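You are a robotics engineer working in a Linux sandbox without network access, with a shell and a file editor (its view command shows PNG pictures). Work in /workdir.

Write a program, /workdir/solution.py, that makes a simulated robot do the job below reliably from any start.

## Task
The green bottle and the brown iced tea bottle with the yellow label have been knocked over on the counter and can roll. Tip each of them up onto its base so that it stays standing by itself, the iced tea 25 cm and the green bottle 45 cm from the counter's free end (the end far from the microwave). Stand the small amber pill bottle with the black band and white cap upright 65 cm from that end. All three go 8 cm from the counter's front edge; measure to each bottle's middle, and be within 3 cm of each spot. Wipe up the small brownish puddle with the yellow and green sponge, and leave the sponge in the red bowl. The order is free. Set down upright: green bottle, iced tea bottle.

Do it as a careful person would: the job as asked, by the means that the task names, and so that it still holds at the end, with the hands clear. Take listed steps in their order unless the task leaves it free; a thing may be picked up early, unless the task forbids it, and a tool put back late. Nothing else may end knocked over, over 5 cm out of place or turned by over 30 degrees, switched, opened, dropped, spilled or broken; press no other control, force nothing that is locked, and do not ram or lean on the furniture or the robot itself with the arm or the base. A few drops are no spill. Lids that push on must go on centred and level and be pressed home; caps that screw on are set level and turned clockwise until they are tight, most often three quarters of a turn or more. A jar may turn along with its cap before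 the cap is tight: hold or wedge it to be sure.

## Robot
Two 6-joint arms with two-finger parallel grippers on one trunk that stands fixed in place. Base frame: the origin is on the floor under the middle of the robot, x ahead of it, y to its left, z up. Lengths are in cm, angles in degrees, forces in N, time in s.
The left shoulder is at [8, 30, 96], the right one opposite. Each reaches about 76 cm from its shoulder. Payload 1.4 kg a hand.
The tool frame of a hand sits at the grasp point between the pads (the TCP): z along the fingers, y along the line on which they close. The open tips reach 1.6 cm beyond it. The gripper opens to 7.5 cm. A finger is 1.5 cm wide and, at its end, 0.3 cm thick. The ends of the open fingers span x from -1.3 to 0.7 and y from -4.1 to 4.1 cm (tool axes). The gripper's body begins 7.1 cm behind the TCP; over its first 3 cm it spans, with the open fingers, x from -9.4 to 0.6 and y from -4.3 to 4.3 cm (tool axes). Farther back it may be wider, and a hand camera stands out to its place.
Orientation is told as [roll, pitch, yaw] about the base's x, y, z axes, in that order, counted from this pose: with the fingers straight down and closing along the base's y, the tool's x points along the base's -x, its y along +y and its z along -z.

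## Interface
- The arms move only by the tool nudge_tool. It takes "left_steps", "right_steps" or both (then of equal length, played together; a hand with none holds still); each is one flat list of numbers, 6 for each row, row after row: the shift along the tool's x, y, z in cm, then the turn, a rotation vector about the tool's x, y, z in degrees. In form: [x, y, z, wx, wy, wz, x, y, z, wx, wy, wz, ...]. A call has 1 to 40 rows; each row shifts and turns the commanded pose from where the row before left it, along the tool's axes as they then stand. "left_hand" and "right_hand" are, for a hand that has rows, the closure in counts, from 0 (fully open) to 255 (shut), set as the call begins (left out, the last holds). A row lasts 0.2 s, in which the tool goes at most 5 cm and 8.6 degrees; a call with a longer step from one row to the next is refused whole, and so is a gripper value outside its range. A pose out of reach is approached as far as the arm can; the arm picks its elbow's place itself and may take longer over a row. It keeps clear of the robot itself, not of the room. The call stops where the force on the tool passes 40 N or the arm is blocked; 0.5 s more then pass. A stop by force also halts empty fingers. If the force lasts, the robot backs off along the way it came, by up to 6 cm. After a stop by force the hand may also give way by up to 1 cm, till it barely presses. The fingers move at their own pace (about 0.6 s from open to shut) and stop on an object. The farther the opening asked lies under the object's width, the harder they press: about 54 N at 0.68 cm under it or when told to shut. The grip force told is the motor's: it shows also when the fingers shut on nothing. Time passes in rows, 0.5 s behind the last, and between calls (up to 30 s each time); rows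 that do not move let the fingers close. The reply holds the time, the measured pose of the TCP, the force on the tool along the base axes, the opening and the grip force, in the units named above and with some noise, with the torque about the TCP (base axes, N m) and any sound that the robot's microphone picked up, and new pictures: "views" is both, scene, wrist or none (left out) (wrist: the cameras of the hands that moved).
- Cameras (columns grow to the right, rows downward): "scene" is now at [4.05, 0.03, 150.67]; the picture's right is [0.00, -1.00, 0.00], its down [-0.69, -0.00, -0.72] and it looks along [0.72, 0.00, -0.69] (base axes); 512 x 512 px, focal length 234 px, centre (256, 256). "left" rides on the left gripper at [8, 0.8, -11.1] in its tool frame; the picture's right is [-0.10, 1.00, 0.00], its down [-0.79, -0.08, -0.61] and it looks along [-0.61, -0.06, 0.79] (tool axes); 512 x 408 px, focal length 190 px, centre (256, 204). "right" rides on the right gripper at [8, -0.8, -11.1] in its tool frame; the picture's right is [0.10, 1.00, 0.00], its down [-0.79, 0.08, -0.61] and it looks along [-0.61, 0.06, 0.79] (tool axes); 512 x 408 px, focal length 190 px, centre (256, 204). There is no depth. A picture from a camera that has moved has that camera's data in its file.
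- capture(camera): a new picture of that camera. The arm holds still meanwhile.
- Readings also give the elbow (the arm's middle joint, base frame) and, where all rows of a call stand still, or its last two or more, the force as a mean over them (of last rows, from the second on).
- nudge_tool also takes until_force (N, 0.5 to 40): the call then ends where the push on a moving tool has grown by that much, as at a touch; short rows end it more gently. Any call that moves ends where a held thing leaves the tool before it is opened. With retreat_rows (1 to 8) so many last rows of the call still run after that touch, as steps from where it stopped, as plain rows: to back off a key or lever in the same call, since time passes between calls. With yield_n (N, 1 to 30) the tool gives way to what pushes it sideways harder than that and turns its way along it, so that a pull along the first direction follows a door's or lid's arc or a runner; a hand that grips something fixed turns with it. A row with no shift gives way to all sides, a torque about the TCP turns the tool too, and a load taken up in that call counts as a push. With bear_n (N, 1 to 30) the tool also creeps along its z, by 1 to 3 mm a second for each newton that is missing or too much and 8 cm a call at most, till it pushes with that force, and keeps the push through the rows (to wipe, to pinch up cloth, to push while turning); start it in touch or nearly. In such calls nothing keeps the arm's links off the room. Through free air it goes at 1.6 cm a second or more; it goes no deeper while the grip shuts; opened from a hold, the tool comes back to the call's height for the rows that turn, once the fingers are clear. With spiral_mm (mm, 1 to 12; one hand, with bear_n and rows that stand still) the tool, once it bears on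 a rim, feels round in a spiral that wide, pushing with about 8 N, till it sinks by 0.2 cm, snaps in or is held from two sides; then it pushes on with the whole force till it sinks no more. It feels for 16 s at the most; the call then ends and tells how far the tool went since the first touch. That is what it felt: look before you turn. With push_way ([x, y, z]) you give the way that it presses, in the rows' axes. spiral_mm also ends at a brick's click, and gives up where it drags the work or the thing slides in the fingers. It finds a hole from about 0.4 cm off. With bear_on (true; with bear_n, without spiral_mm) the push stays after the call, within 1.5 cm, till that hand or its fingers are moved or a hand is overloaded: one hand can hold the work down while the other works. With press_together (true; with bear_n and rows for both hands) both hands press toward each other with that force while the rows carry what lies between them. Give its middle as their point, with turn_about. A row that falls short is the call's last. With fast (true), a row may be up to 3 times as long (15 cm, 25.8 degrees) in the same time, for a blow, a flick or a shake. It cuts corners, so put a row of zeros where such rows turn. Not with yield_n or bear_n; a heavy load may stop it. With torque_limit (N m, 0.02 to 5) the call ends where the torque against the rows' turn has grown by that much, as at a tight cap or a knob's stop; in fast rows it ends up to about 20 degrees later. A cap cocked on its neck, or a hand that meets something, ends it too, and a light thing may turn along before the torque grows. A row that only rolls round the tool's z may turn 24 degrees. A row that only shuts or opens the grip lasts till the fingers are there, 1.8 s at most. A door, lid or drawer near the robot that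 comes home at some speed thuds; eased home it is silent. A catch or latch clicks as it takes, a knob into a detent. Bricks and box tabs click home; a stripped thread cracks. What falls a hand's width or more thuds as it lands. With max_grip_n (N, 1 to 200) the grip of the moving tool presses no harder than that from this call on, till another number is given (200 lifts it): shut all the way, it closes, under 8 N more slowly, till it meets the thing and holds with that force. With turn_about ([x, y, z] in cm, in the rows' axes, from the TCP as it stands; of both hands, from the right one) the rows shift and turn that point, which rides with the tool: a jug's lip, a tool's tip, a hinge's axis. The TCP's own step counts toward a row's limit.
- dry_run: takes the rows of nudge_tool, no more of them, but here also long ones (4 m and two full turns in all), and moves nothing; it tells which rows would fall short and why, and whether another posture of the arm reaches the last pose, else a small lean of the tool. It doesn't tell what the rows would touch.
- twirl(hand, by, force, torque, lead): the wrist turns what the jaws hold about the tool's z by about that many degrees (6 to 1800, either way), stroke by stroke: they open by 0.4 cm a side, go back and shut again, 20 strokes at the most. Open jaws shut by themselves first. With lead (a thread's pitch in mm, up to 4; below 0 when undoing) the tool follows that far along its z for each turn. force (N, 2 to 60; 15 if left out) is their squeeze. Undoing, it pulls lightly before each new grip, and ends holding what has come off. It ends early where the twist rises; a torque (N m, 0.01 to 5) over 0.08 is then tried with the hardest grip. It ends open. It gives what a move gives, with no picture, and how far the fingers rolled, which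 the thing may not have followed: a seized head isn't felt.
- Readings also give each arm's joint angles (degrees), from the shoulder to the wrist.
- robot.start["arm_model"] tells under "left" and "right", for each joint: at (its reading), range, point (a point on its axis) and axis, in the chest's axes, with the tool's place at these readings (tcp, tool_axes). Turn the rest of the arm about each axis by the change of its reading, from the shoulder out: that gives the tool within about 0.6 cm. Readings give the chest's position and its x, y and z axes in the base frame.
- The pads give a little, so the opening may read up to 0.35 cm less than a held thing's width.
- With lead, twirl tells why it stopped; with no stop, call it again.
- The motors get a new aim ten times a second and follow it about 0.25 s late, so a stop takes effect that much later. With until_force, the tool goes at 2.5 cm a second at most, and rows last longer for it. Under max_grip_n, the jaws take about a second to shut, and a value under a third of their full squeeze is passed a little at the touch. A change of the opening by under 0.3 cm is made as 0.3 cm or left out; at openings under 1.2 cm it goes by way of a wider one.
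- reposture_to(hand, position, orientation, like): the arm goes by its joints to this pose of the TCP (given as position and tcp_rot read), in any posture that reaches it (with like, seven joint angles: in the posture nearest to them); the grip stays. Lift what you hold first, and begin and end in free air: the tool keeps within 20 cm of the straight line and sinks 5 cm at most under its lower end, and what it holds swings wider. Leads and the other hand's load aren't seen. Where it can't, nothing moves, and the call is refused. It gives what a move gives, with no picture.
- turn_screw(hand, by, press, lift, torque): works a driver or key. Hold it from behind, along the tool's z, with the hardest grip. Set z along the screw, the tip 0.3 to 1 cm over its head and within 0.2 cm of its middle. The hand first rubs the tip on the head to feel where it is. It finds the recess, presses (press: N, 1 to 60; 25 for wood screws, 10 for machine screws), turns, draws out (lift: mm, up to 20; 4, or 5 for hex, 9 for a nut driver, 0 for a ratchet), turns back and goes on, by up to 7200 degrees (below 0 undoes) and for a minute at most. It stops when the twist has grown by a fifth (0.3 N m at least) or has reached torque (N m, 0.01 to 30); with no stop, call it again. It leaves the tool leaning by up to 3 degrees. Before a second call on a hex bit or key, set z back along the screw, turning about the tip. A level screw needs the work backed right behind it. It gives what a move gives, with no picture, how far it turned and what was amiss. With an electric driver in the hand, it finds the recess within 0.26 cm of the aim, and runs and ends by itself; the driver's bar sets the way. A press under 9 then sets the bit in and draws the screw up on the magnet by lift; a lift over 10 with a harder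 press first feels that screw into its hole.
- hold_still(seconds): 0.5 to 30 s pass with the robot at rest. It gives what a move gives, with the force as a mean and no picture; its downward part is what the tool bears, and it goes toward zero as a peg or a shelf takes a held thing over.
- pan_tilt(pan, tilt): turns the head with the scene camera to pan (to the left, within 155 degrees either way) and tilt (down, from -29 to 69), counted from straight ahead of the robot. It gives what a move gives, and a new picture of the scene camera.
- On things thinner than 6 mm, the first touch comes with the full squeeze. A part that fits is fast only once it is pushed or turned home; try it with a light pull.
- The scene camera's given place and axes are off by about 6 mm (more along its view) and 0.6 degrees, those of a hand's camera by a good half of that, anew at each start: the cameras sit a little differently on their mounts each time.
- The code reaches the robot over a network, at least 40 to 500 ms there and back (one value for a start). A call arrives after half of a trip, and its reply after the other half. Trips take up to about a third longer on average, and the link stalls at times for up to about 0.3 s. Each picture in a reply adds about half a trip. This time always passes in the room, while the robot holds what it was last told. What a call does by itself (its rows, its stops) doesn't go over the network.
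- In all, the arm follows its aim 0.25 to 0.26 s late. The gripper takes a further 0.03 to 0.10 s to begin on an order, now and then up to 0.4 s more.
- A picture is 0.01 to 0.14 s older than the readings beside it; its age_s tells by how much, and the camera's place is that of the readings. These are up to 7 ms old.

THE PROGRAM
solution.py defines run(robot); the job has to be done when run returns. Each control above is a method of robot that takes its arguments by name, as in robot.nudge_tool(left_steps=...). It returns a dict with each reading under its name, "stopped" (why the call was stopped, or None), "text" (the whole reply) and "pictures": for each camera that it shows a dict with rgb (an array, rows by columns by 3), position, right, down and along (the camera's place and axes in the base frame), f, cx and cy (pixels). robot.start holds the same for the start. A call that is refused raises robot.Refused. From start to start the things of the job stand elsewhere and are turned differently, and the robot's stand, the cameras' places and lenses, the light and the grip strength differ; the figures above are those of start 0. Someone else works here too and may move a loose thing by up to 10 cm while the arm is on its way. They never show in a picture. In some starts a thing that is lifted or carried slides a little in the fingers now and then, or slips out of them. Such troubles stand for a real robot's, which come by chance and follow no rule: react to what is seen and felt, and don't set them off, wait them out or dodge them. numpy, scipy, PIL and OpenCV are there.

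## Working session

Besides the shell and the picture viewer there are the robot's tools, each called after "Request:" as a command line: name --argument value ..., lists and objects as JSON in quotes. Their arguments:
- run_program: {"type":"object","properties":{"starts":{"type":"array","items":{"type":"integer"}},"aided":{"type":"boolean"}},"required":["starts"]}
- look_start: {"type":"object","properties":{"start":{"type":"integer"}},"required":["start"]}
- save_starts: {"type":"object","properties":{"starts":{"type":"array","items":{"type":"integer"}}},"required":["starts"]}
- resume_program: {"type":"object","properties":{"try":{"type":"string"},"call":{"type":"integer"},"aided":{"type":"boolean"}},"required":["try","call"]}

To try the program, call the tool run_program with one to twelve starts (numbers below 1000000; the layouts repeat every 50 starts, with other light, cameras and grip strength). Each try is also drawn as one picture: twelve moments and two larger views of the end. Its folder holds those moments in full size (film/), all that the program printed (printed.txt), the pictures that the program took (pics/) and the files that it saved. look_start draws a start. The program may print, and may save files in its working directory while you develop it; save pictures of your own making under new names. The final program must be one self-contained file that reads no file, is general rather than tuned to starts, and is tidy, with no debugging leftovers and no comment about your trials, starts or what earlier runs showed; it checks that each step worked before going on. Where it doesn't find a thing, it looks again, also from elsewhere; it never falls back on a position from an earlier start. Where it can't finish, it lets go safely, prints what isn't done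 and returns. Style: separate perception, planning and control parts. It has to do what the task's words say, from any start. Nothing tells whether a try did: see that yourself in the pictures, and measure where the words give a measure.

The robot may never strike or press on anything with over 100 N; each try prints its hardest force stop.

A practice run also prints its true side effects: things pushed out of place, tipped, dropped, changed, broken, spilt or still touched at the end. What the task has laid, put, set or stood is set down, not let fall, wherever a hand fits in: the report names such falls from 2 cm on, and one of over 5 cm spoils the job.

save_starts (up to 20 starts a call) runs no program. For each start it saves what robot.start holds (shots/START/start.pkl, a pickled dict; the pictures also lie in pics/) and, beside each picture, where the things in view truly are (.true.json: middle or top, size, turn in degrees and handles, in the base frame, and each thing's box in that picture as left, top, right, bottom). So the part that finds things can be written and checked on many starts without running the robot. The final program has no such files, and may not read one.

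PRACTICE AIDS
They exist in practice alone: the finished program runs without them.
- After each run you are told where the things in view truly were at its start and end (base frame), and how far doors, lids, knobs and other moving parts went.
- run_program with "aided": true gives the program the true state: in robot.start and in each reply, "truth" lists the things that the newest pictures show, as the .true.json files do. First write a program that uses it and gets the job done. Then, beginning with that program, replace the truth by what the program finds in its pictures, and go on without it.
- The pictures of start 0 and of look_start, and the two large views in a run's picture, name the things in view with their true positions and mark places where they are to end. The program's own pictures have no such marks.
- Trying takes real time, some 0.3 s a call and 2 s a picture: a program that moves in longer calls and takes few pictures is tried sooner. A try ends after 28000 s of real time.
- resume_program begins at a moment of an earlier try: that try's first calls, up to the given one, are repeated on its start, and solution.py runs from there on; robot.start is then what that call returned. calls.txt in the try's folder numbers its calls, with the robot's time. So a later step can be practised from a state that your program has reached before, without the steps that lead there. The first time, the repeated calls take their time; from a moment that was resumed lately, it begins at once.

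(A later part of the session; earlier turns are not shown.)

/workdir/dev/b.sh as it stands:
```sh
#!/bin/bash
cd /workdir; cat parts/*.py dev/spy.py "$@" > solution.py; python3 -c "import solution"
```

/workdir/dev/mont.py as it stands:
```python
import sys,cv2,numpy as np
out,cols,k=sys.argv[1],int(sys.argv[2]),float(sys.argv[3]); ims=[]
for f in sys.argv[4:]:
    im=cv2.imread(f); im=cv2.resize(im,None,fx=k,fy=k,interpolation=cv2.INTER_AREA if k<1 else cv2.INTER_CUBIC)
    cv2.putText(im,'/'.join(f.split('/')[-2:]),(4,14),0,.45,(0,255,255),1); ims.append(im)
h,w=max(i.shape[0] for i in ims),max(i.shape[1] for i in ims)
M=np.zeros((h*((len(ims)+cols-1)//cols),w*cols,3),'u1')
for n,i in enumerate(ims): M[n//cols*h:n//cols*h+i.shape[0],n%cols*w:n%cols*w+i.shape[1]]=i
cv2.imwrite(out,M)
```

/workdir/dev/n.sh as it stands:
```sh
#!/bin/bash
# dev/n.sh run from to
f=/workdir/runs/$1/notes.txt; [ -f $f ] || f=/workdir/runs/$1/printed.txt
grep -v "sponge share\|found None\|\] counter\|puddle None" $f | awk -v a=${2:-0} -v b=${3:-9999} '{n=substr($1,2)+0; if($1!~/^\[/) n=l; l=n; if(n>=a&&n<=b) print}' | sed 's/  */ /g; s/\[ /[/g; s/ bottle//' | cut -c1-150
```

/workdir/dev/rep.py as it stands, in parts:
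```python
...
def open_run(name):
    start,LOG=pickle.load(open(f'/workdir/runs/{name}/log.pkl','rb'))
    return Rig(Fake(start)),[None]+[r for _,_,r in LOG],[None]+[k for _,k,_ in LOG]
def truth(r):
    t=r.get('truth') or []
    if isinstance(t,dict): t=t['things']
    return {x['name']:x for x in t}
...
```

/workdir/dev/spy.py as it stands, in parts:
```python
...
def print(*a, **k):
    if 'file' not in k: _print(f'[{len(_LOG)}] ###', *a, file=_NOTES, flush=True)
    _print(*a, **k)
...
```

```bash
cd /workdir && cat parts/40_plan.py
```

```text
# ======================================================================================
# Planning
# ======================================================================================

PARKED = np.array([-80.0, -25.0, 90.0, 55.0, 90.0, 0.0])
TRUNK = Thing(Kind("trunk", (), ((0, 160, None, 9.0),)), frame())
ROOM = 2.0          # wanted between the robot and anything else
JOINT_ROOM = 12.0   # wanted between a joint and its limit
USABLE = 0.25       # the least share of either that will do
LIFT = 3.0


class Trouble(Exception):
    """A step cannot be planned, or did not go as planned."""


class Space:
    """The room that an arm has. Its fingers may come close to the counter and to `near`."""

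    def __init__(self, arm, counter, obstacles, near=(), opening=FULL_OPENING, load=None):
        self.arm, self.load = arm, load
        self.obstacles, self.near = [counter, TRUNK, *obstacles, *near], [counter, *near]
        groups = arm.hand_spheres(opening)
        if load is not None:
            groups.append(placed(load.pose, load.kind.spheres))
        self.hand = np.vstack(groups)
        self.fingers = len(groups[0]) + len(groups[1])

    def gaps(self, joints):
        """For each obstacle, the distance of each of the arm's spheres from it."""
        links = np.concatenate(self.arm.link_spheres(joints), -2)[..., 2:, :] + [0, 0, 0, 0.5]
        spheres = np.concatenate([placed(self.arm.pose(joints), self.hand), links], -2)
        for obstacle in self.obstacles:
            yield obstacle, obstacle.distance(spheres[..., :3]) - spheres[..., 3]

    def clearances(self, joints):
        return np.stack([gap.min(-1) for _, gap in self.gaps(joints)], -1)

    def rate(self, poses):
        """From 1 (ample room) down, for each row of tool poses that belong together."""
        joints = self.arm.joints(poses)
        rating = np.minimum(self.arm.margin(joints).min(-1) / JOINT_ROOM, 1)
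        reached = rating > USABLE
        if reached.any():
            for obstacle, gap in self.gaps(joints[reached]):
                if any(obstacle is other for other in self.near):
                    gap[..., :self.fingers] *= 5
                rating[reached] = np.minimum(rating[reached], gap.min((-1, -2)) / ROOM)
        return rating

    def route(self, start, goal):
        """Joint angles along a free way; a load is kept low over the counter if it can be."""
        ends = np.stack([start, goal])
        room = np.minimum(ROOM, self.clearances(ends).min(0) - 0.2)
        joint_room = min(6.0, self.arm.margin(ends).min() - 0.5)

        def free(path):
            return (self.arm.margin(path) > joint_room) & (self.clearances(path) > room).all(-1)

        direct = joint_line(start, goal)
        for path in ([self.level(direct)] if self.load else []) + [direct]:
            if free(path).all():
                return path
        stops = connect(start, goal, free)
        if stops is None:
            raise Trouble(f"the {self.arm.side} arm finds no free way")
        return joint_line(*shorten(stops, free))

    def level(self, path):
        """The same way, with the load's lowest point passing evenly from end to end."""
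        poses = self.arm.pose(path)
        lowest = transform(poses @ self.load.pose, self.load.kind.outline)[..., 2].min(-1)
        poses[:, 2, 3] += np.linspace(lowest[0], lowest[-1], len(path)) - lowest
        return self.arm.joints(poses)


def joint_distance(a, b):
    return np.linalg.norm((a - b) * [1, 1, 1, 0.6, 0.5, 0.3], axis=-1)


def joint_line(*stops):
    return np.vstack([np.linspace(a, b, int(joint_distance(a, b) / 1.5) + 2)
                      for a, b in zip(stops, stops[1:])])


def connect(start, goal, free):
    """Stops of a free way in joint space, from two random trees that grow toward each other."""
    random = np.random.default_rng(0)
    trees = [[start]], [[goal]]

    def grow(tree, target, steps):
        branch = min(tree, key=lambda branch: joint_distance(branch[-1], target))
        path = joint_line(branch[-1], target)[:steps]
        count = np.argmin(np.append(free(path), False))
        if count > 1:
            tree.append(branch + [path[count - 1]])
        return tree[-1], count == len(path)

    for attempt in range(600):
        near = start + random.random() * (goal - start) + random.normal(0, 35, 6)
        branch, _ = grow(trees[attempt % 2], near - [0, 15, 10, 0, 0, 0], 16)
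        other, met = grow(trees[1 - attempt % 2], branch[-1], None)
        if met:
            return (branch + other[-2::-1])[::(-1) ** attempt]
    return None


def shorten(stops, free):
    random = np.random.default_rng(0)
    for _ in range(60):
        i, j = sorted(random.random(2) * (len(stops) - 1))
        a, b = (stops[int(t)] + t % 1 * (stops[int(t) + 1] - stops[int(t)]) for t in (i, j))
        if int(i) < int(j) and free(joint_line(a, b)).all():
            stops = stops[:int(i) + 1] + [a, b] + stops[int(j) + 1:]
    return stops


# ---- grips, and the sites where things are taken and put -----------------------------------

def hover(tool, tall):
    """Where the open hand waits before it takes a thing, and goes after letting go."""
    closing, ahead = tool[..., :3, 1], tool[..., :3, 2] * [1, 1, 0]
    offset = 4 * UP - 7 * unit(ahead) if tall else 7.5 * UP - 2.5 * ahead
    return shifted(tool, offset - closing * (offset * closing).sum(-1, keepdims=True))


def way_out(arm, world, tool):
    """The pose to which an open hand best backs off from whatever lies between its fingers."""
    ends = np.array([shifted(backed(tool, back), rise * UP) for back, rise in product((7, 4, 1), (5, 8, 2))])
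    joints = arm.joints(ends)
    room = Space(arm, world.counter, world.others()).clearances(joints).min(-1)
    rating = np.minimum(arm.margin(joints) / JOINT_ROOM, np.nan_to_num(room) / ROOM)
    return ends[np.minimum(rating, 0.5).argmax()]


@cache
def grips(kind):
    """Poses that a thing can have in the tool's frame, and what speaks against each."""
    along, offsets, depth, best = (([1, 0, 0], (-3, -2, -1, 0, 1, 2, 3), 0.0, 35) if kind is SPONGE
                                   else (UP, (-1.5, 0, 1.5), 0.4, 57))
    spheres = np.vstack(Arm("left").hand_spheres(FULL_OPENING)[2:])
    found = []
    for slant, offset in product(range(-120, 121, 5), offsets):
        tool = frame(turn("y", -slant) @ FINGERS_DOWN, kind.hold * UP + offset * np.array(along))
        grip = np.linalg.inv(backed(tool, -depth))
        room = (Thing(kind, grip).distance(spheres[:, :3]) - spheres[:, 3]).min()
        if room > 0.7:
            found.append((grip, 0.06 * abs(offset) + 0.005 * abs(abs(slant) - best)
                          + 0.4 * max(ROOM - room, 0)))
    return found


def spins(step):
    """Turns of a thing about its own axis."""
    return frame(spin(np.arange(0, 360, step)[:, None] * UP))


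@dataclass
class Site:
    """Alternatives for a thing, each one pose or a run of poses, and their costs."""

    kind: Kind
    poses: np.ndarray
    costs: np.ndarray
    opening: float = FULL_OPENING
    bowl: Thing = None

    @property
    def tall(self):
        return Thing(self.kind, self.poses[0, 0]).tall

    def only(self, keep):
        return replace(self, poses=self.poses[keep], costs=self.costs[keep])

    def clear_of(self, things, room):
        spheres = placed(self.poses, self.kind.spheres)
        keep = np.ones(len(self.poses), bool)
        for thing in things:
            keep &= (thing.distance(spheres[..., :3]) - spheres[..., 3]).min((1, 2)) > room
        return self.only(keep)

    def above(self, tool):
        """From where the hand lowers the thing."""
        if self.bowl:
            return shifted(tool, 5.5 * UP - 2.5 * tool[..., :3, 2] * [1, 1, 0])
        return shifted(tool, LIFT * UP)

    def rate(self, arm, world, grip):
        """The tool's poses and a score for each alternative; -inf where it will not do."""
        tools = self.poses @ np.linalg.inv(grip)
        near = [self.bowl] if self.bowl else []
        space = Space(arm, world.counter, world.others(self.kind, *(t.kind for t in near)), near,
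                      self.opening)
        away = [] if self.bowl else [hover(tools[:, -1:], self.tall)]
        rating = space.rate(np.concatenate([tools, self.above(tools[:, :1]), *away], 1))
        lean = np.abs(tools[:, 0, 2, 1])
        return tools, np.where((rating > USABLE) & (lean < 0.45), rating - self.costs - lean, -np.inf)

    def best(self, arm, world, grip, like=None):
        """The tool's poses and the score of the best alternative, or of one like a given pose."""
        if not len(self.poses):
            return None, -np.inf
        tools, scores = self.rate(arm, world, grip)
        if like is not None:
            scores = scores - 2 * np.linalg.norm(tools[:, 0, :3, :3] - like[:3, :3], axis=(1, 2))
        return tools[scores.argmax()], scores.max()


def site_of(thing):
    """A resting thing, in all the poses that the closing fingers will take alike."""
    if thing.kind is not SPONGE:
        poses = thing.pose @ spins(10 if thing.tall else 12)
        return Site(thing.kind, poses[:, None], np.zeros(len(poses)))
    angles = np.array(list(product((0, 180), (-12, 0, 12), (-18, -9, 0, 9, 18))), float)
    grip_point = frame(position=SPONGE.hold * UP)
    poses = thing.pose @ grip_point @ frame(turn("zxz", angles)) @ np.linalg.inv(grip_point)
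    return Site(SPONGE, poses[:, None], 0.02 * np.abs(angles[:, 2]))


def upright_on_spot(world, kind):
    poses = standing(kind, world.counter.spot(kind)).pose @ spins(6)
    return Site(kind, poses[:, None], np.zeros(len(poses))).clear_of(world.others(kind), 1.0)


def into_bowl(arms, world):
    """Ways for the sponge to lie in the bowl or to hang just over that; low and level is best."""
    bowl, poses, costs = world.things[BOWL], [], []
    for arm, short, swing, pitch, height in product(
            arms, (0, 0.8, 1.6, 2.4), (-16, 0, 16), (-24, -16, -8, 0, 8, 16, 24), (3.7, 4.3, 4.9, 5.5, 6.2, 7.0, 8.0)):
        outward = bearing(bowl.middle - arm.base)
        centre = bowl.pose[:3, 3] - short * heading(outward) + height * UP
        poses.append(backed(frame(turn("yz", [-pitch, outward + swing]), centre), SPONGE.height / 2))
        costs.append(0.15 * short + 0.006 * abs(pitch) + 0.3 * (height - 3.7))
    poses = (np.array(poses)[:, None] @ spins(180)).reshape(-1, 1, 4, 4)
    return Site(SPONGE, poses, np.repeat(costs, 2), SPONGE.width + 0.6, bowl).clear_of([bowl], -0.2)


def across_puddle(world):
    """Strokes of the sponge, lane by lane, that cover the puddle."""
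    def span(values, inset):
        half = max(np.ptp(values) / 2 - inset, 0.5)
        return (values.min() + values.max()) / 2 + np.array([-half, half])

    lanes = int(np.hypot(*np.ptp(world.puddle[:, :2], axis=0)) / 3.5) + 1
    runs, costs = [], []
    for yaw, inset in product(range(0, 360, 12), (-1.5, 0.5, 2.5)):
        rotation, ends = turn("z", yaw), []
        along, across, _ = (world.puddle @ rotation).T
        for number, lane in enumerate(np.linspace(*span(across, 1.2), max(lanes, 2))):
            beside = np.abs(across - lane)
            stroke = span(along[beside < beside.min() + 2.5], inset)[::(-1) ** number]
            ends += [(end, lane, COUNTER_TOP) for end in stroke]
        runs.append(frame(rotation, ends @ rotation.T))
        costs.append(0.1 * (inset + 1.5))
    return Site(SPONGE, np.array(runs), np.array(costs), SPONGE.width).clear_of(world.others(SPONGE), 1.5)


def free_places(world, thing, upright):
    """Where a thing may rest for a while, and how many poses belong to each place."""
    kind, tall = thing.kind, upright and thing.kind in BOTTLES
    rest = standing if upright else lying
    yaws = [0] if tall else range(0, 180, 20) if kind is SPONGE else range(0, 360, 30)
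    depths = (7.5, 11, 16, 22) if kind is SPONGE else (15, 21, 27)
    poses = np.array([rest(kind, world.counter.point(depth, from_end), yaw).pose
                      for depth, from_end, yaw in product(depths, range(20, 106, 5), yaws)])
    spots = [standing(other, world.counter.spot(other)) for other in BOTTLES if other is not kind]
    wet = [] if world.puddle is None else [cylinder(world.puddle.mean(0), 7, 3)]
    site = Site(kind, poses[:, None], 0.004 * level_distance(poses[:, :3, 3], thing.middle))
    site = site.clear_of(world.others(kind) + spots + wet, 4.0)
    alike = spins(20 if tall else 180)
    return Site(kind, (site.poses @ alike).reshape(-1, 1, 4, 4), site.costs.repeat(len(alike))), len(alike)


def stopover(arms, world, thing, target):
    """Free places, the best of which let a thing be taken anew and brought to a target."""
    site, alike = free_places(world, thing, thing.upright)
    onward = np.full(len(site.poses), -1.0)
    for arm, (grip, cost) in product(arms, grips(thing.kind)):
        score = target.best(arm, world, grip)[1] - cost
        if len(onward) and np.isfinite(score):
            onward = np.maximum(onward, site.rate(arm, world, grip)[1] + score + 2)
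    onward = onward.reshape(-1, alike).max(1).repeat(alike)
    return replace(site, costs=site.costs + np.max(onward, initial=0) - onward)


def target_of(arms, world, kind):
    """Where a thing has to go next."""
    if kind in BOTTLES:
        return upright_on_spot(world, kind)
    return into_bowl(arms, world) if world.puddle is None else across_puddle(world)


def open_tasks(world):
    """The things that still have to be handled, and why."""
    tasks = {kind: f"the {kind.name} does not stand on its spot"
             for kind in BOTTLES if not world.on_spot(kind)}
    if world.puddle is not None:
        tasks[SPONGE] = "the puddle is not wiped up, and the sponge is not put away"
    elif not world.sponge_in_bowl:
        tasks[SPONGE] = "the sponge is not in the bowl"
    return tasks


@dataclass
class Grasp:
    arm: Arm
    grip: np.ndarray
    tool: np.ndarray
    score: float


def best_grasp(arms, world, thing, target, like=None):
    """The grasp that best serves both for taking a thing and for its target, or None."""
    source, options = site_of(thing), []
    for arm, (grip, cost) in product(arms, grips(thing.kind)):
        tools, score = source.best(arm, world, grip, like)
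        if np.isfinite(score):
            options.append(Grasp(arm, grip, tools[0], score - cost))
    best = None
    for grasp in sorted(options, key=lambda grasp: -grasp.score):
        if best and grasp.score + 1 <= best.score:
            break
        score = grasp.score + target.best(grasp.arm, world, grasp.grip)[1]
        if score > (best.score if best else -np.inf):
            best = replace(grasp, score=score)
    return best


def next_move(arms, world, kinds):
    """A kind of thing, a grasp, and a stopover if no thing can go straight to its target."""
    for direct, kind in product((True, False), kinds):
        if kind not in world.things or (kind is SPONGE and BOWL not in world.things):
            continue
        thing, target = world.things[kind], target_of(arms, world, kind)
        detour = None if direct else stopover(arms, world, thing, target)
        grasp = best_grasp(arms, world, thing, detour or target)
        if grasp:
            return kind, grasp, detour
    return None
```

```bash
cd /workdir && cat parts/50_control.py parts/60_job.py; cat dev/rep.py dev/common.py dev/sub.py
```

```text
# ======================================================================================
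# Control
# ======================================================================================

STILL = np.zeros((1, 6))


class Hand:
    """One arm: follows tool paths and gives its newest readings."""

    def __init__(self, rig, side):
        self.rig, self.side, self.arm = rig, side, Arm(side)
        self.mount = np.linalg.inv(self.read_pose) @ camera_pose(rig.reply["pictures"][side])
        self.grey = self.load = None

    def reading(self, name):
        return self.rig.reply[f"{self.side}_{name}"]

    @property
    def read_pose(self):
        return frame(turn("xyz", self.reading("tcp_rot")) @ FINGERS_DOWN, self.reading("position"))

    @property
    def pose(self):
        return self.arm.corrected(self.read_pose, self.read_pose, 1)

    @property
    def joints(self):
        return np.delete(self.reading("joint angles"), 2)

    @property
    def width(self):
        return self.reading("grip_width")

    @property
    def spheres(self):
        return [placed(self.pose, group) for group in self.arm.hand_spheres(self.width)]

    @property
    def held(self):
        return [self.load.moved(self.pose)] if self.load else []

    def holds(self, kind):
        least = 2.0 if kind is SPONGE else kind.width - 1.0
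        return least < self.width < kind.width + 0.8

    def nudge(self, rows, **options):
        steps = [float(value) for value in np.ravel(rows)]
        self.rig.reply = self.rig.robot.nudge_tool(**{f"{self.side}_steps": steps}, **options)
        if self.load and not self.holds(self.load.kind):
            raise Trouble(f"the {self.load.kind.name} has slipped from the fingers")
        if self.rig.reply["stopped"]:
            raise Trouble(f"the {self.side} arm was stopped: {self.rig.reply['stopped']}")
        return self.rig.reply

    def run(self, path, pace, **options):
        """Go along poses as the arm reads them, at about `pace` cm a row."""
        rows = paced_rows(path, pace)
        for first in range(0, len(rows), 40):
            if "out of reach" in self.nudge(rows[first:first + 40], **options)["text"]:
                return

    def follow(self, joints, pace=2.5):
        self.run(self.arm.forward(joints)[0], pace)
        if joint_distance(self.joints, joints[-1]) > 12:
            raise Trouble(f"the {self.side} arm did not arrive")

    def move(self, *targets, pace=1.2, **options):
        stops = [self.pose, *targets]
        path = np.vstack([line(a, b) for a, b in zip(stops, stops[1:])])
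        self.run(self.arm.as_read(path), pace, **options)

    def settle(self, target, tolerance=0.25):
        """Go straight to a pose and take out what the soft joints leave over."""
        for _ in range(4):
            if close(self.pose, target, tolerance, 6 * tolerance):
                return
            self.move(target)
        if not close(self.pose, target, 1.5, 10):
            raise Trouble(f"the {self.side} hand did not arrive")

    def rise(self, height):
        """Go straight up, however much the arm sags or was bearing down."""
        goal = self.pose[2, 3] + height
        for _ in range(8):
            if self.pose[2, 3] > goal - 0.7:
                return
            self.move(shifted(self.pose, (goal - self.pose[2, 3]) * UP))
        raise Trouble(f"the {self.side} hand does not come up")

    def bearing_down(self, force):
        return {"bear_n": force, "push_way": [float(v) for v in -self.pose[2, :3]]}

    def touch_down(self, force):
        """Lower the hand till what it holds rests on something."""
        for _ in range(4):
            height = self.pose[2, 3]
            self.nudge(STILL.repeat(6, 0), **self.bearing_down(force))
            if height - self.pose[2, 3] < 0.3:
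                return

    def grip(self, opening, force=200):
        closure = int(round(255 * (1 - min(opening / FULL_OPENING, 1))))
        self.nudge(STILL.repeat(5, 0), max_grip_n=force, **{f"{self.side}_hand": closure})


def paced_rows(path, pace):
    """Evenly paced steps along a dense path that start and end gently."""
    def steps(poses):
        step = np.linalg.inv(poses[:-1]) @ poses[1:]
        return np.hstack([step[:, :3, 3], twist_of(step[:, :3, :3])])

    fine = steps(path)
    size = np.maximum(np.linalg.norm(fine[:, :3], axis=1), np.linalg.norm(fine[:, 3:], axis=1) / 2.4)
    along = np.concatenate([[0], np.cumsum(size + 1e-6)])
    count = int(along[-1] / pace) + (3 if along[-1] > pace else 1)
    speed = np.minimum(1, np.minimum(np.arange(count) + 1, count - np.arange(count)) / 3)
    marks = np.interp(np.concatenate([[0], np.cumsum(speed)]) / speed.sum() * along[-1],
                      along, np.arange(len(path)))
    index = np.minimum(marks.astype(int), len(fine) - 1)
    part = fine[index] * (marks - index)[:, None]
    return steps(path[index] @ frame(spin(part[:, 3:]), part[:, :3]))


class Rig:
    """The robot, with its two hands and three cameras."""

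    def __init__(self, robot):
        self.robot, self.reply, self.pan = robot, robot.start, None
        self.hands = {side: Hand(self, side) for side in SIDES}

    def turn_head(self, pan, tilt):
        self.reply, self.pan = self.robot.pan_tilt(pan=float(pan), tilt=float(tilt)), pan

    def scene_view(self, counter=None):
        picture = self.reply["pictures"]["scene"]
        parts = [group for hand in self.hands.values()
                 for group in hand.spheres + hand.arm.link_spheres(hand.joints)]
        return View(picture, camera_pose(picture), parts, counter)

    def wrist_view(self, hand, counter):
        view = View(self.reply["pictures"][hand.side], hand.pose @ hand.mount, hand.spheres[:-1],
                    counter, hand.grey)
        hand.grey = view.grey
        return view

# ======================================================================================
# The job
# ======================================================================================

GRIP_FORCE = {TEA: 45, GREEN: 40, PILLS: 30, SPONGE: 12}
HEAD_TILT = 45.0
LOOKOUT = np.array([0.0, -5.0, 55.0, 80.0, 90.0, -60.0])
MOST_MOVES = 16


class Job:
    """Looks, handles one thing, takes the arms away and looks again, until nothing is left."""

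    def __init__(self, robot):
        self.rig = Rig(robot)
        self.hands = self.rig.hands
        self.arms = [hand.arm for hand in self.hands.values()]
        self.troubles = (Trouble, robot.Refused)
        self.world, self.pan, self.puddle_seen = None, None, False

    # ---- looking ---------------------------------------------------------------------------

    def face_counter(self):
        """Turn the head so that it sees the counter's corner and the stretch in use."""
        for _ in range(2):
            for turned in (0, -15, 15, -35, 35):
                self.rig.turn_head((self.pan or 0) + turned, HEAD_TILT)
                counter = find_counter(self.rig.scene_view())
                if counter:
                    break
            else:
                raise Trouble("the counter's edges are not in sight")
            if self.pan is not None:
                return counter
            self.pan = bearing(counter.point(40, 55))

    def survey(self):
        """Find everything anew; what is missing is sought from other points of view."""
        counter = self.face_counter()
        world = self.world = World(self.rig.scene_view(counter), counter, {}, [])
        note("counter", counter.pose[:3, 3], self.pan)
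        for view in self.points_of_view():
            world.things = find_things(view, counter, world.things)
            if view is world.view:
                world.clutter = find_clutter(view, counter, world.others())
            if world.puddle is None:
                world.puddle = find_puddle(view, counter, world.others())
            self.puddle_seen |= world.puddle is not None
            shot(view, world.others())
            note("puddle", None if world.puddle is None else (len(world.puddle) / 9, *counter.local(world.puddle.mean(0))))
            if len(world.things) == len(KINDS) and self.puddle_seen:
                return

    def points_of_view(self):
        """The scene view; then views with the head turned; then each hand's from above."""
        yield self.world.view
        pan = self.rig.pan
        for turned in (-30, 30):
            self.rig.turn_head(pan + turned, HEAD_TILT)
            view = self.rig.scene_view(self.world.counter)
            self.rig.turn_head(pan, HEAD_TILT)
            yield view
        for hand in self.hands.values():
            self.travel(hand, LOOKOUT)
            view, _ = self.look(hand)
            self.travel(hand, PARKED)
            yield view

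    def look(self, hand):
        """A wrist view and a scene view; the first also tells where the hand really is."""
        world = self.world
        hand.nudge(STILL, views="both")
        wrist = self.rig.wrist_view(hand, world.counter)
        tool = locate_hand(wrist, hand.pose, world.view, world.counter, world.others() + hand.held)
        note("look", hand.side, hand.joints, None if tool is None else pose_gap(tool, hand.pose))
        if tool is not None:
            hand.arm.learn(hand.joints, tool)
        wrist.pose = hand.pose @ hand.mount
        return wrist, self.rig.scene_view(world.counter)

    def update(self, hand, watched=None):
        """Place the load, a watched thing, and whatever else is seen to have been moved."""
        wrist, scene = self.look(hand)
        if hand.load and hand.load.kind in BOTTLES:
            hand.load = find_in_hand([wrist, scene], hand.pose, hand.load)
        for kind, thing in self.world.things.items():
            others = self.world.others(kind) + hand.held
            if kind is watched:
                thing = find_again([wrist, scene], thing, others)
            elif not self.world.sponge_in_bowl and is_gone(scene, thing, others):
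                thing = find_again([scene, wrist], thing, others)
            if thing is None:
                raise Trouble(f"the {kind.name} is no longer where it was")
            if thing is not self.world.things[kind]: note("  moved", kind.name, thing.middle - self.world.things[kind].middle, angle_between(thing.axis, self.world.things[kind].axis))
            self.world.things[kind] = thing
        shot(wrist, self.world.others() + hand.held)
        shot(scene, self.world.others() + hand.held)

    # ---- handling --------------------------------------------------------------------------

    def travel(self, hand, joints):
        space = Space(hand.arm, self.world.counter, self.world.others(), (), hand.width, hand.load)
        hand.follow(space.route(hand.joints, joints), 1.5 if hand.load else 2.5)

    def park(self, hand):
        self.travel(hand, PARKED)
        if hand.width < FULL_OPENING - 0.3:
            hand.grip(FULL_OPENING)

    def take(self, hand, kind, grasp, target):
        """Grip a thing so that it can go to its target, and lift it."""
        for _ in range(4):
            note("grasp", kind.name, hand.side, grasp.score, grasp.tool[:3, 3], grasp.tool[:3, 2])
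            self.travel(hand, hand.arm.joints(hover(grasp.tool, self.world.things[kind].tall)))
            self.update(hand, kind)
            thing = self.world.things[kind]
            grasp = best_grasp([hand.arm], self.world, thing, target, grasp.tool)
            if grasp is None:
                raise Trouble(f"the {hand.side} hand cannot take the {kind.name} where it is now")
            if close(hand.pose, hover(grasp.tool, thing.tall), 3, 8):
                break
        else:
            raise Trouble(f"the {hand.side} hand does not come to rest over the {kind.name}")
        hand.settle(hover(grasp.tool, thing.tall))
        hand.move(grasp.tool)
        hand.settle(grasp.tool)
        hand.grip(0, GRIP_FORCE[kind])
        note("gripped", hand.width, hand.pose[:3, 3] - grasp.tool[:3, 3])
        if not hand.holds(kind):
            raise Trouble(f"the fingers have missed the {kind.name}")
        del self.world.things[kind]
        hand.load = Thing(kind, grasp.grip)
        hand.rise(LIFT)
        self.update(hand)

    def carry(self, hand, target):
        """Bring the load just over a target, given as a function; the tool's poses there."""
        like = None
        for _ in range(6):
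            site = target()
            tools, score = site.best(hand.arm, self.world, hand.load.pose, like)
            if not np.isfinite(score):
                raise Trouble(f"the {hand.load.kind.name} cannot get to its place in this grip")
            note("carry", score, tools[0][:3, 3], tools[0][:3, 2])
            if like is not None and close(hand.pose, site.above(tools[0]), 3, 10):
                hand.settle(site.above(tools[0]), 0.4)
                return site, tools
            like = tools[0]
            self.travel(hand, hand.arm.joints(site.above(like)))
            self.update(hand, site.bowl and BOWL)
        raise Trouble(f"the {hand.load.kind.name} does not come to rest over its place")

    def put(self, hand, target):
        """Set the load down, let go, and draw the hand back."""
        for _ in range(3):
            site, (tool,) = self.carry(hand, target)
            if site.bowl:
                hand.settle(tool, 0.4)
                break
            hand.settle(shifted(tool, UP), 0.4)
            hand.touch_down(4)
            note("down", hand.pose[:3, 3] - tool[:3, 3], hand.width)
            if site.tall:
                self.update(hand)
            if not site.tall or angle_between(hand.held[0].axis, UP) < 7:
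                break
            hand.rise(LIFT)
        (thing,), hand.load = hand.held, None
        self.world.things[thing.kind] = thing
        hand.grip(site.opening)
        hand.move(site.above(hand.pose) if site.bowl else hover(hand.pose, thing.tall))

    def wipe(self, hand):
        _, tools = self.carry(hand, lambda: across_puddle(self.world))
        hand.settle(shifted(tools[0], UP), 0.4)
        hand.touch_down(4)
        note("down", hand.pose[:3, 3] - tools[0][:3, 3], hand.width)
        tools[:, 2, 3] = hand.pose[2, 3]
        hand.move(*tools[1:], pace=1.5, **hand.bearing_down(4))
        note("wiped", hand.pose[:3, 3] - tools[-1][:3, 3], hand.width)
        hand.rise(LIFT + 1)

    def handle(self, kind, grasp, detour):
        """Bring a thing to its target or to a stopover. After wiping, the sponge is laid aside,
        so that the counter can be checked and the sponge be gripped anew for the bowl."""
        hand, world = self.hands[grasp.arm.side], self.world
        self.take(hand, kind, grasp, detour or target_of(self.arms, world, kind))
        if not detour and kind is SPONGE and world.puddle is not None:
            self.wipe(hand)
            detour = stopover(self.arms, world, hand.held[0], into_bowl(self.arms, world))
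        self.put(hand, lambda: detour or target_of(self.arms, world, kind))
        self.park(hand)

    # ---- when something has gone wrong -------------------------------------------------------

    def set_aside(self, hand):
        """Put the load on a free place, standing if that can be done."""
        thing = hand.held[0]
        for upright in (True, False) if thing.kind in BOTTLES else (True,):
            site, _ = free_places(self.world, thing, upright)
            if np.isfinite(site.best(hand.arm, self.world, hand.load.pose)[1]):
                return self.put(hand, lambda: site)
        raise Trouble(f"there is no free place for the {thing.kind.name}")

    def let_go(self, hand):
        """Open the hand where it is, with any load lowered first, and back off."""
        if hand.load and hand.holds(hand.load.kind):
            hand.touch_down(4)
        for thing in hand.held:
            self.world.clutter += [cylinder(thing.middle, 12, thing.kind.width),
                                   cylinder(thing.middle, 3, thing.kind.height * thing.tall + 1)]
        hand.load = None
        hand.grip(FULL_OPENING)
        hand.move(way_out(hand.arm, self.world, hand.pose))

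    def clear_away(self, hand):
        """Get a hand empty and parked, by the gentlest way that works."""
        for attempt in range(4):
            try:
                if attempt == 0 and hand.load and hand.holds(hand.load.kind):
                    self.set_aside(hand)
                elif joint_distance(hand.joints, PARKED) > 10:
                    self.let_go(hand)
                return self.park(hand)
            except self.troubles as trouble:
                print(f"While clearing away: {trouble}")

    # ---- the whole ---------------------------------------------------------------------------

    def work(self):
        for hand in self.hands.values():
            hand.follow(joint_line(hand.joints, PARKED))
        self.survey()
        failures = dict.fromkeys(KINDS, 0)
        for _ in range(MOST_MOVES):
            move = next_move(self.arms, self.world, sorted(open_tasks(self.world), key=failures.get))
            if move is None:
                return
            try:
                self.handle(*move)
            except self.troubles as trouble:
                print(f"Starting over with the {move[0].name}: {trouble}")
                failures[move[0]] += 1
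                self.clear_away(self.hands[move[1].arm.side])
            self.survey()

    def report(self):
        undone = list(open_tasks(self.world).values()) if self.world else ["the whole job"]
        if self.world and not self.puddle_seen:
            undone.append("no puddle was found, so none was wiped up")
        print("Not done: " + "; ".join(undone) if undone else "The job is done.")


def run(robot):
    job = Job(robot)
    try:
        job.work()
    except job.troubles as trouble:
        print(f"Stopping: {trouble}")
        for hand in job.hands.values() if job.world else ():
            job.clear_away(hand)
    job.report()
from common import *
def note(*a): print(*a)
def shot(*a): pass
class Fake:
    def __init__(s,start): s.start=start
def open_run(name):
    start,LOG=pickle.load(open(f'/workdir/runs/{name}/log.pkl','rb'))
    return Rig(Fake(start)),[None]+[r for _,_,r in LOG],[None]+[k for _,k,_ in LOG]
def truth(r):
    t=r.get('truth') or []
    if isinstance(t,dict): t=t['things']
    return {x['name']:x for x in t}
NAME={TEA:'iced tea bottle',GREEN:'green bottle',PILLS:'pill bottle',SPONGE:'sponge',BOWL:'red bowl'}
CAP={TEA:'lid',GREEN:'green bottle cap',PILLS:'pill bottle cap'}
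def true_thing(r,kind):
    t=r.get('truth') or []; t=t['things'] if isinstance(t,dict) else t
    b=[x for x in t if x['name']==NAME[kind]]
    if not b: return None
    c=np.array(b[0]['centre'])
    if kind not in CAP: return Thing(kind,frame(position=c-UP*kind.height/2))
    caps=[np.array(x['centre']) for x in t if x['name']==CAP[kind] and np.linalg.norm(np.array(x['centre'])-c)<12]
    if not caps: return None
    ax=unit(caps[0]-c); return Thing(kind,axis_frame(ax,c-ax*(kind.height/2-0.15)))
def note(*a): pass
def shot(*a): pass
import pickle,json,sys,glob,os,time
for f in sorted(glob.glob('/workdir/parts/*.py')):
    exec(compile(open(f).read(),f,'exec'))
np.set_printoptions(precision=2,suppress=True,linewidth=200)
ARMS={s:Arm(s) for s in SIDES}
def load(s):
    d=pickle.load(open(f'/workdir/shots/{s}/start.pkl','rb')); t={}
    for c in ['left','right','scene']:
        t.update({x['name']:x for x in json.load(open(f'/workdir/shots/{s}/pics/000_{c}.true.json'))['things']})
    o=np.array(t['counter top']['top'][:2])+[-35.5,-67]
    cs=np.array(t['sponge']['corners']); e=max([cs[1]-cs[0],cs[2]-cs[1]],key=lambda v:np.hypot(*v[:2]))
    T={TEA:lying(TEA,np.array(t['iced tea bottle']['centre'][:2])+[-.15,0],183),GREEN:lying(GREEN,np.array(t['green bottle']['centre'][:2])+[-.2,0],181.5),
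       PILLS:standing(PILLS,t['pill bottle']['centre']),BOWL:standing(BOWL,t['red bowl']['centre']),SPONGE:standing(SPONGE,t['sponge']['centre'],np.degrees(np.arctan2(e[1],e[0])))}
    return d,T,Counter(frame(position=[*o,COUNTER_TOP]))
ALL=sorted(int(s) for s in os.listdir('/workdir/shots'))
def true_world(s):
    d,T,C=load(s)
    def cyl(x,y,r,h): return standing(Kind('x',((None,band(0,h,r)),),((0,h,None,r),)),C.point(x,y))
    g=grid((-6,6),(-6,6),3,0.).reshape(-1,3); g=g[(g[:,0]/4)**2+(g[:,1]/5.5)**2<1]
    return World(None,C,T,[cyl(44,45,4,12),cyl(45,25,4,12),cyl(35,130,6,25)],g+C.point(24.5,90))
def robot_parts(r,sides=SIDES,links=True):
    parts=[]
    for s in sides:
        T=frame(turn('xyz',r[s+'_tcp_rot'])@FINGERS_DOWN,r[s+'_position'])
        g=ARMS[s].hand_spheres(r[s+'_grip_width'])
        parts+=[placed(T,x) for x in (g if links else g[:-1])]
        if links: parts+=ARMS[s].link_spheres(np.delete(r[s+'_joint angles'],2))
    return parts
def draw(view,things,k=1,gain=90):
    im=np.clip(view.rgb*gain,0,255); im[...,2]+=40*(1-view.free); im=np.clip(im,0,255).astype('u1')
    im=cv2.resize(im,None,fx=k,fy=k,interpolation=cv2.INTER_CUBIC)
    for t in things:
        for c,p in t.kind.parts:
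            o=(view.outline(transform(t.pose,p))+.5)*k-.5
            cv2.polylines(im,[(np.clip(o,-3000,3000)*16).astype('i4')],True,(255,0,255),1,cv2.LINE_AA,4)
    return im
def desc(T):
    z=T[:3,2]; return 'az%4.0f th%3.0f'%(bearing(z),np.degrees(np.arccos(-z[2])))
def sub(f,*pairs):
    f='/workdir/parts/'+f; s=open(f).read()
    for a,b in zip(pairs[::2],pairs[1::2]):
        assert a in s,(f,a)
        s=s.replace(a,b)
    open(f,'w').write(s)
def cut(f,a,b,new):
    f='/workdir/parts/'+f; s=open(f).read(); i=s.index(a); j=s.index(b,i) if b else len(s)
    open(f,'w').write(s[:i]+new+s[j:])
```

```bash
cd /workdir && export OMP_NUM_THREADS=1 && bash dev/b.sh; ls runs | tail -12; dev/n.sh 010_start10 85 125; sed -n 98,116p runs/010_start10/calls_full.txt | cut -c1-230
```

```text
005_start0
005_start50
006_start2
007_start8
008_start8
009_start1
010_start10
010_start21
010_start3
010_start34
010_start37
010_start5
[85] look left [-23.2 -2.5 113.6 32.3 76.3 -20.9] [0.15 0.5 ]
[85] carry 0.96 [39.66 41.6 94.7 ] [0.64 0. -0.77]
[88] down [0.61 0.31 0.4 ] 3.46
[92] found green 0.92 [15.96 43.36 2.7 ] [-0.84 -0.54 0. ]
[92] found sponge 0.82 [6.43 92.34 1.55] [0. 0. 1.]
[92] found iced tea 0.79 [8.47 24.32 10.3 ] [0. 0. 1.]
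[92] found red bowl 0.68 [36.35 61.71 2.95] [0. 0. 1.]
[92] found pill 0.66 [8.73 64.46 6.2 ] [0. 0. 1.]
[92] grasp sponge left 1.79 [38.57 43.92 94.7 ] [0.75 -0.33 -0.57]
[94] look left [-43. -4.4 108.2 45.9 42.7 -54.7] [0.3 0.37]
[94] again sponge [0.73 0.82]
[94] moved sponge [-0.07 -0.03 0.02] 0.00
[98] gripped 4.22 [0.14 0.02 -0.05]
[101] look left [-37.8 -2.4 117.6 31.5 45.8 -47.9] None
[101] carry 0.86 [68.77 13.57 96.85] [0.79 -0.21 -0.57]
[103] look left [14.8 50.7 34.7 39.1 90.6 -4. ] [0.63 0.83]
[103] again red bowl [0.91 0.62]
[103] moved red bowl [0.09 -0.02 0.17] 0.00
[103] carry 0.13 [66.54 14.16 98.22] [0.79 -0.21 -0.57]
[112] found green 0.92 [15.99 43.34 2.7 ] [-0.84 -0.54 0. ]
[112] found iced tea 0.80 [8.49 24.3 10.3 ] [0. 0. 1.]
[112] found pill 0.66 [8.73 64.44 6.2 ] [0. 0. 1.]
[112] found sponge 0.29 [17.4 44.25 1.55] [0. 0. 1.]
[112] found red bowl 0.13 [36.91 66.26 2.95] [0. 0. 1.]
[112] found red bowl 0.13 [36.91 66.26 2.95] [0. 0. 1.]
[114] found red bowl 0.35 [35.19 66.78 2.95] [0. 0. 1.]
[114] found red bowl 0.35 [35.19 66.78 2.95] [0. 0. 1.]
[116] found red bowl 0.16 [37.27 66.3 2.95] [0. 0. 1.]
[116] found red bowl 0.16 [37.27 66.3 2.95] [0. 0. 1.]
[118] look left [0.3 -5. 55.1 79.8 90.2 -59.2] [1.12 0.78]
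[119] found red bowl 0.60 [34.53 68.33 2.95] [0. 0. 1.]
[119] grasp green right 1.99 [49.48 -4.39 94.87] [0.48 0.31 -0.82]
[121] look right [28.6 24.7 67.8 50.8 87.7 0.5] [0.52 0.61]
[121] again green [0.9 0.93]
[121] moved green [0.4 0.13 -0.18] 0.67
[125] gripped 5.16 [-0.1 0. -0.51]
[98] nudge_tool {'left_steps': 5, 'max_grip_n': 12, 'left_hand': 255} t=267.9 p=[39.61, 44.34, 94.65] F=[-1.4, -0.8, 0.7] w=4.22 g=7.2 stop=None | ''
[99] nudge_tool {'left_steps': 5} t=269.4 p=[39.31, 44.17, 96.52] F=[0.4, 0.0, -3.0] w=3.94 g=7.3 stop=None | ''
[100] nudge_tool {'left_steps': 1} t=270.2 p=[39.29, 44.16, 97.68] F=[-0.5, -1.1, -2.8] w=3.94 g=7.4 stop=None | ''
[101] nudge_tool {'left_steps': 1, 'views': 'both'} t=271.0 p=[39.3, 44.16, 97.68] F=[0.1, -0.6, -2.5] w=3.94 g=6.7 stop=None | ''
[102] nudge_tool {'left_steps': 33} t=279.5 p=[67.69, 14.14, 103.46] F=[1.5, 1.0, 1.3] w=3.94 g=7.3 stop=None | ''
[103] nudge_tool {'left_steps': 1, 'views': 'both'} t=280.3 p=[67.69, 14.13, 103.44] F=[-1.6, 0.5, 0.6] w=3.94 g=7.5 stop=None | ''
[104] nudge_tool {'left_steps': 4} t=282.4 p=[66.32, 14.27, 102.62] F=[6.4, -2.2, 1.9] w=3.94 g=7.2 stop=None | ''
[105] nudge_tool {'left_steps': 4} t=283.8 p=[66.17, 14.41, 103.57] F=[7.8, -2.3, 2.6] w=3.94 g=7.5 stop=None | ''
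[106] nudge_tool {'left_steps': 7} t=285.8 p=[68.07, 13.86, 100.82] F=[-2.1, -0.5, 1.5] w=3.94 g=7.2 stop=None | ''
[107] nudge_tool {'left_steps': 5} t=287.4 p=[68.21, 13.8, 98.15] F=[3.3, -1.3, 1.8] w=3.94 g=7.1 stop=None | ''
[108] nudge_tool {'left_steps': 5, 'max_grip_n': 200, 'left_hand': 31} t=289.2 p=[68.21, 13.82, 98.08] F=[-2.0, 0.7, 0.5] w=6.62 g=0.1 stop=None | ''
[109] nudge_tool {'left_steps': 7} t=291.2 p=[66.27, 14.31, 101.11] F=[-2.0, 0.6, -3.5] w=6.62 g=0.0 stop=None | ''
[110] nudge_tool {'left_steps': 37} t=299.1 p=[10.69, 59.3, 120.0] F=[2.2, 0.3, 2.5] w=6.54 g=0.1 stop=None | ''
[111] nudge_tool {'left_steps': 5, 'max_grip_n': 200, 'left_hand': 0} t=300.9 p=[10.74, 59.27, 119.95] F=[-0.2, 1.8, 1.7] w=7.5 g=0.1 stop=None | ''
[112] pan_tilt {'pan': 5.4200335410097304, 'tilt': 45.0} t=302.0 p=[11.12, -58.68, 119.94] F=[0.4, -0.4, 1.8] w=7.5 g=0.0 stop=None | ''
[113] pan_tilt {'pan': -24.57996645899027, 'tilt': 45.0} t=306.4 p=[11.12, -58.67, 119.93] F=[-0.1, -0.3, 1.3] w=7.5 g=0.0 stop=None | ''
[114] pan_tilt {'pan': 5.4200335410097304, 'tilt': 45.0} t=307.9 p=[11.12, -58.67, 119.93] F=[0.7, -0.2, 1.0] w=7.5 g=0.1 stop=None | ''
[115] pan_tilt {'pan': 35.42003354100973, 'tilt': 45.0} t=309.6 p=[11.12, -58.67, 119.93] F=[0.3, 0.0, 1.7] w=7.5 g=0.0 stop=None | ''
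[116] pan_tilt {'pan': 5.4200335410097304, 'tilt': 45.0} t=311.1 p=[11.11, -58.67, 119.93] F=[0.3, 0.4, 2.3] w=7.5 g=0.1 stop=None | ''
```

```bash
cd /workdir && ls runs/010_start10 | head -30; ls runs/010_start10 | grep fit | tr '\n' ' '
```

```text
calls.txt
calls_full.txt
film
film.png
fit_004_0.png
fit_006_1.png
fit_006_2.png
fit_014_3.png
fit_014_4.png
fit_019_5.png
fit_021_6.png
fit_021_7.png
fit_028_8.png
fit_028_9.png
fit_031_10.png
fit_031_11.png
fit_038_12.png
fit_038_13.png
fit_042_14.png
fit_044_15.png
fit_044_16.png
fit_051_17.png
fit_051_18.png
fit_053_19.png
fit_053_20.png
fit_059_21.png
fit_059_22.png
fit_063_23.png
fit_065_24.png
fit_065_25.png
fit_004_0.png fit_006_1.png fit_006_2.png fit_014_3.png fit_014_4.png fit_019_5.png fit_021_6.png fit_021_7.png fit_028_8.png fit_028_9.png fit_031_10.png fit_031_11.png fit_038_12.png fit_038_13.png fit_042_14.png fit_044_15.png fit_044_16.png fit_051_17.png fit_051_18.png fit_053_19.png fit_053_20.png fit_059_21.png fit_059_22.png fit_063_23.png fit_065_24.png fit_065_25.png fit_073_26.png fit_073_27.png fit_075_28.png fit_075_29.png fit_085_30.png fit_085_31.png fit_092_32.png fit_094_33.png fit_094_34.png fit_101_35.png fit_101_36.png fit_103_37.png fit_103_38.png fit_112_39.png fit_114_40.png fit_116_41.png fit_119_42.png fit_121_43.png fit_121_44.png fit_128_45.png fit_128_46.png fit_131_47.png fit_131_48.png fit_137_49.png fit_137_50.png fit_141_51.png fit_143_52.png fit_145_53.png fit_148_54.png 
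```

```bash
cd /workdir && export OMP_NUM_THREADS=1 && cat > /tmp/a.py <<'E'
import sys; sys.path.insert(0,'/workdir/dev')
from rep import *
rig,R,K=open_run('010_start10')
for i in range(101,114):
    t=truth(R[i]); print(i,{k:np.round(t[k]['centre'],2) for k in ('sponge','red bowl') if k in t})
E
python3 /tmp/a.py; python3 dev/mont.py view/a.png 2 1.5 runs/010_start10/fit_103_37.png runs/010_start10/fit_103_38.png runs/010_start10/fit_112_39.png runs/010_start10/fit_119_42.png
```

```text
101 {'sponge': array([39.2, 44.2, 96.8]), 'red bowl': array([70.4, 13.3, 95.5])}
102 {'sponge': array([ 67.6,  14.2, 102.5]), 'red bowl': array([70.4, 13.3, 95.5])}
103 {'sponge': array([ 67.6,  14.2, 102.4]), 'red bowl': array([70.4, 13.3, 95.5])}
104 {'sponge': array([ 66.2,  14.3, 101.6]), 'red bowl': array([70.4, 13.3, 95.5])}
105 {'sponge': array([ 66. ,  14.3, 102.5]), 'red bowl': array([70.4, 13.3, 95.5])}
106 {'sponge': array([ 67.9,  13.8, 100. ]), 'red bowl': array([70.4, 13.3, 95.5])}
107 {'sponge': array([68. , 13.6, 97.2]), 'red bowl': array([69.2, 13.5, 96.4])}
108 {'sponge': array([69.6, 13.2, 96.7]), 'red bowl': array([70.2, 13.2, 95.5])}
109 {'sponge': array([69.4, 14.1, 96.8]), 'red bowl': array([70. , 13.2, 95.5])}
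110 {'sponge': array([67.1, 21.8, 97.7]), 'red bowl': array([68.9, 19.7, 95.5])}
111 {'sponge': array([67.1, 21.8, 97.7]), 'red bowl': array([68.9, 19.7, 95.5])}
112 {'sponge': array([67.1, 21.8, 97.7]), 'red bowl': array([68.9, 19.7, 95.5])}
113 {'sponge': array([67.1, 21.8, 97.7]), 'red bowl': array([68.9, 19.7, 95.5])}
```

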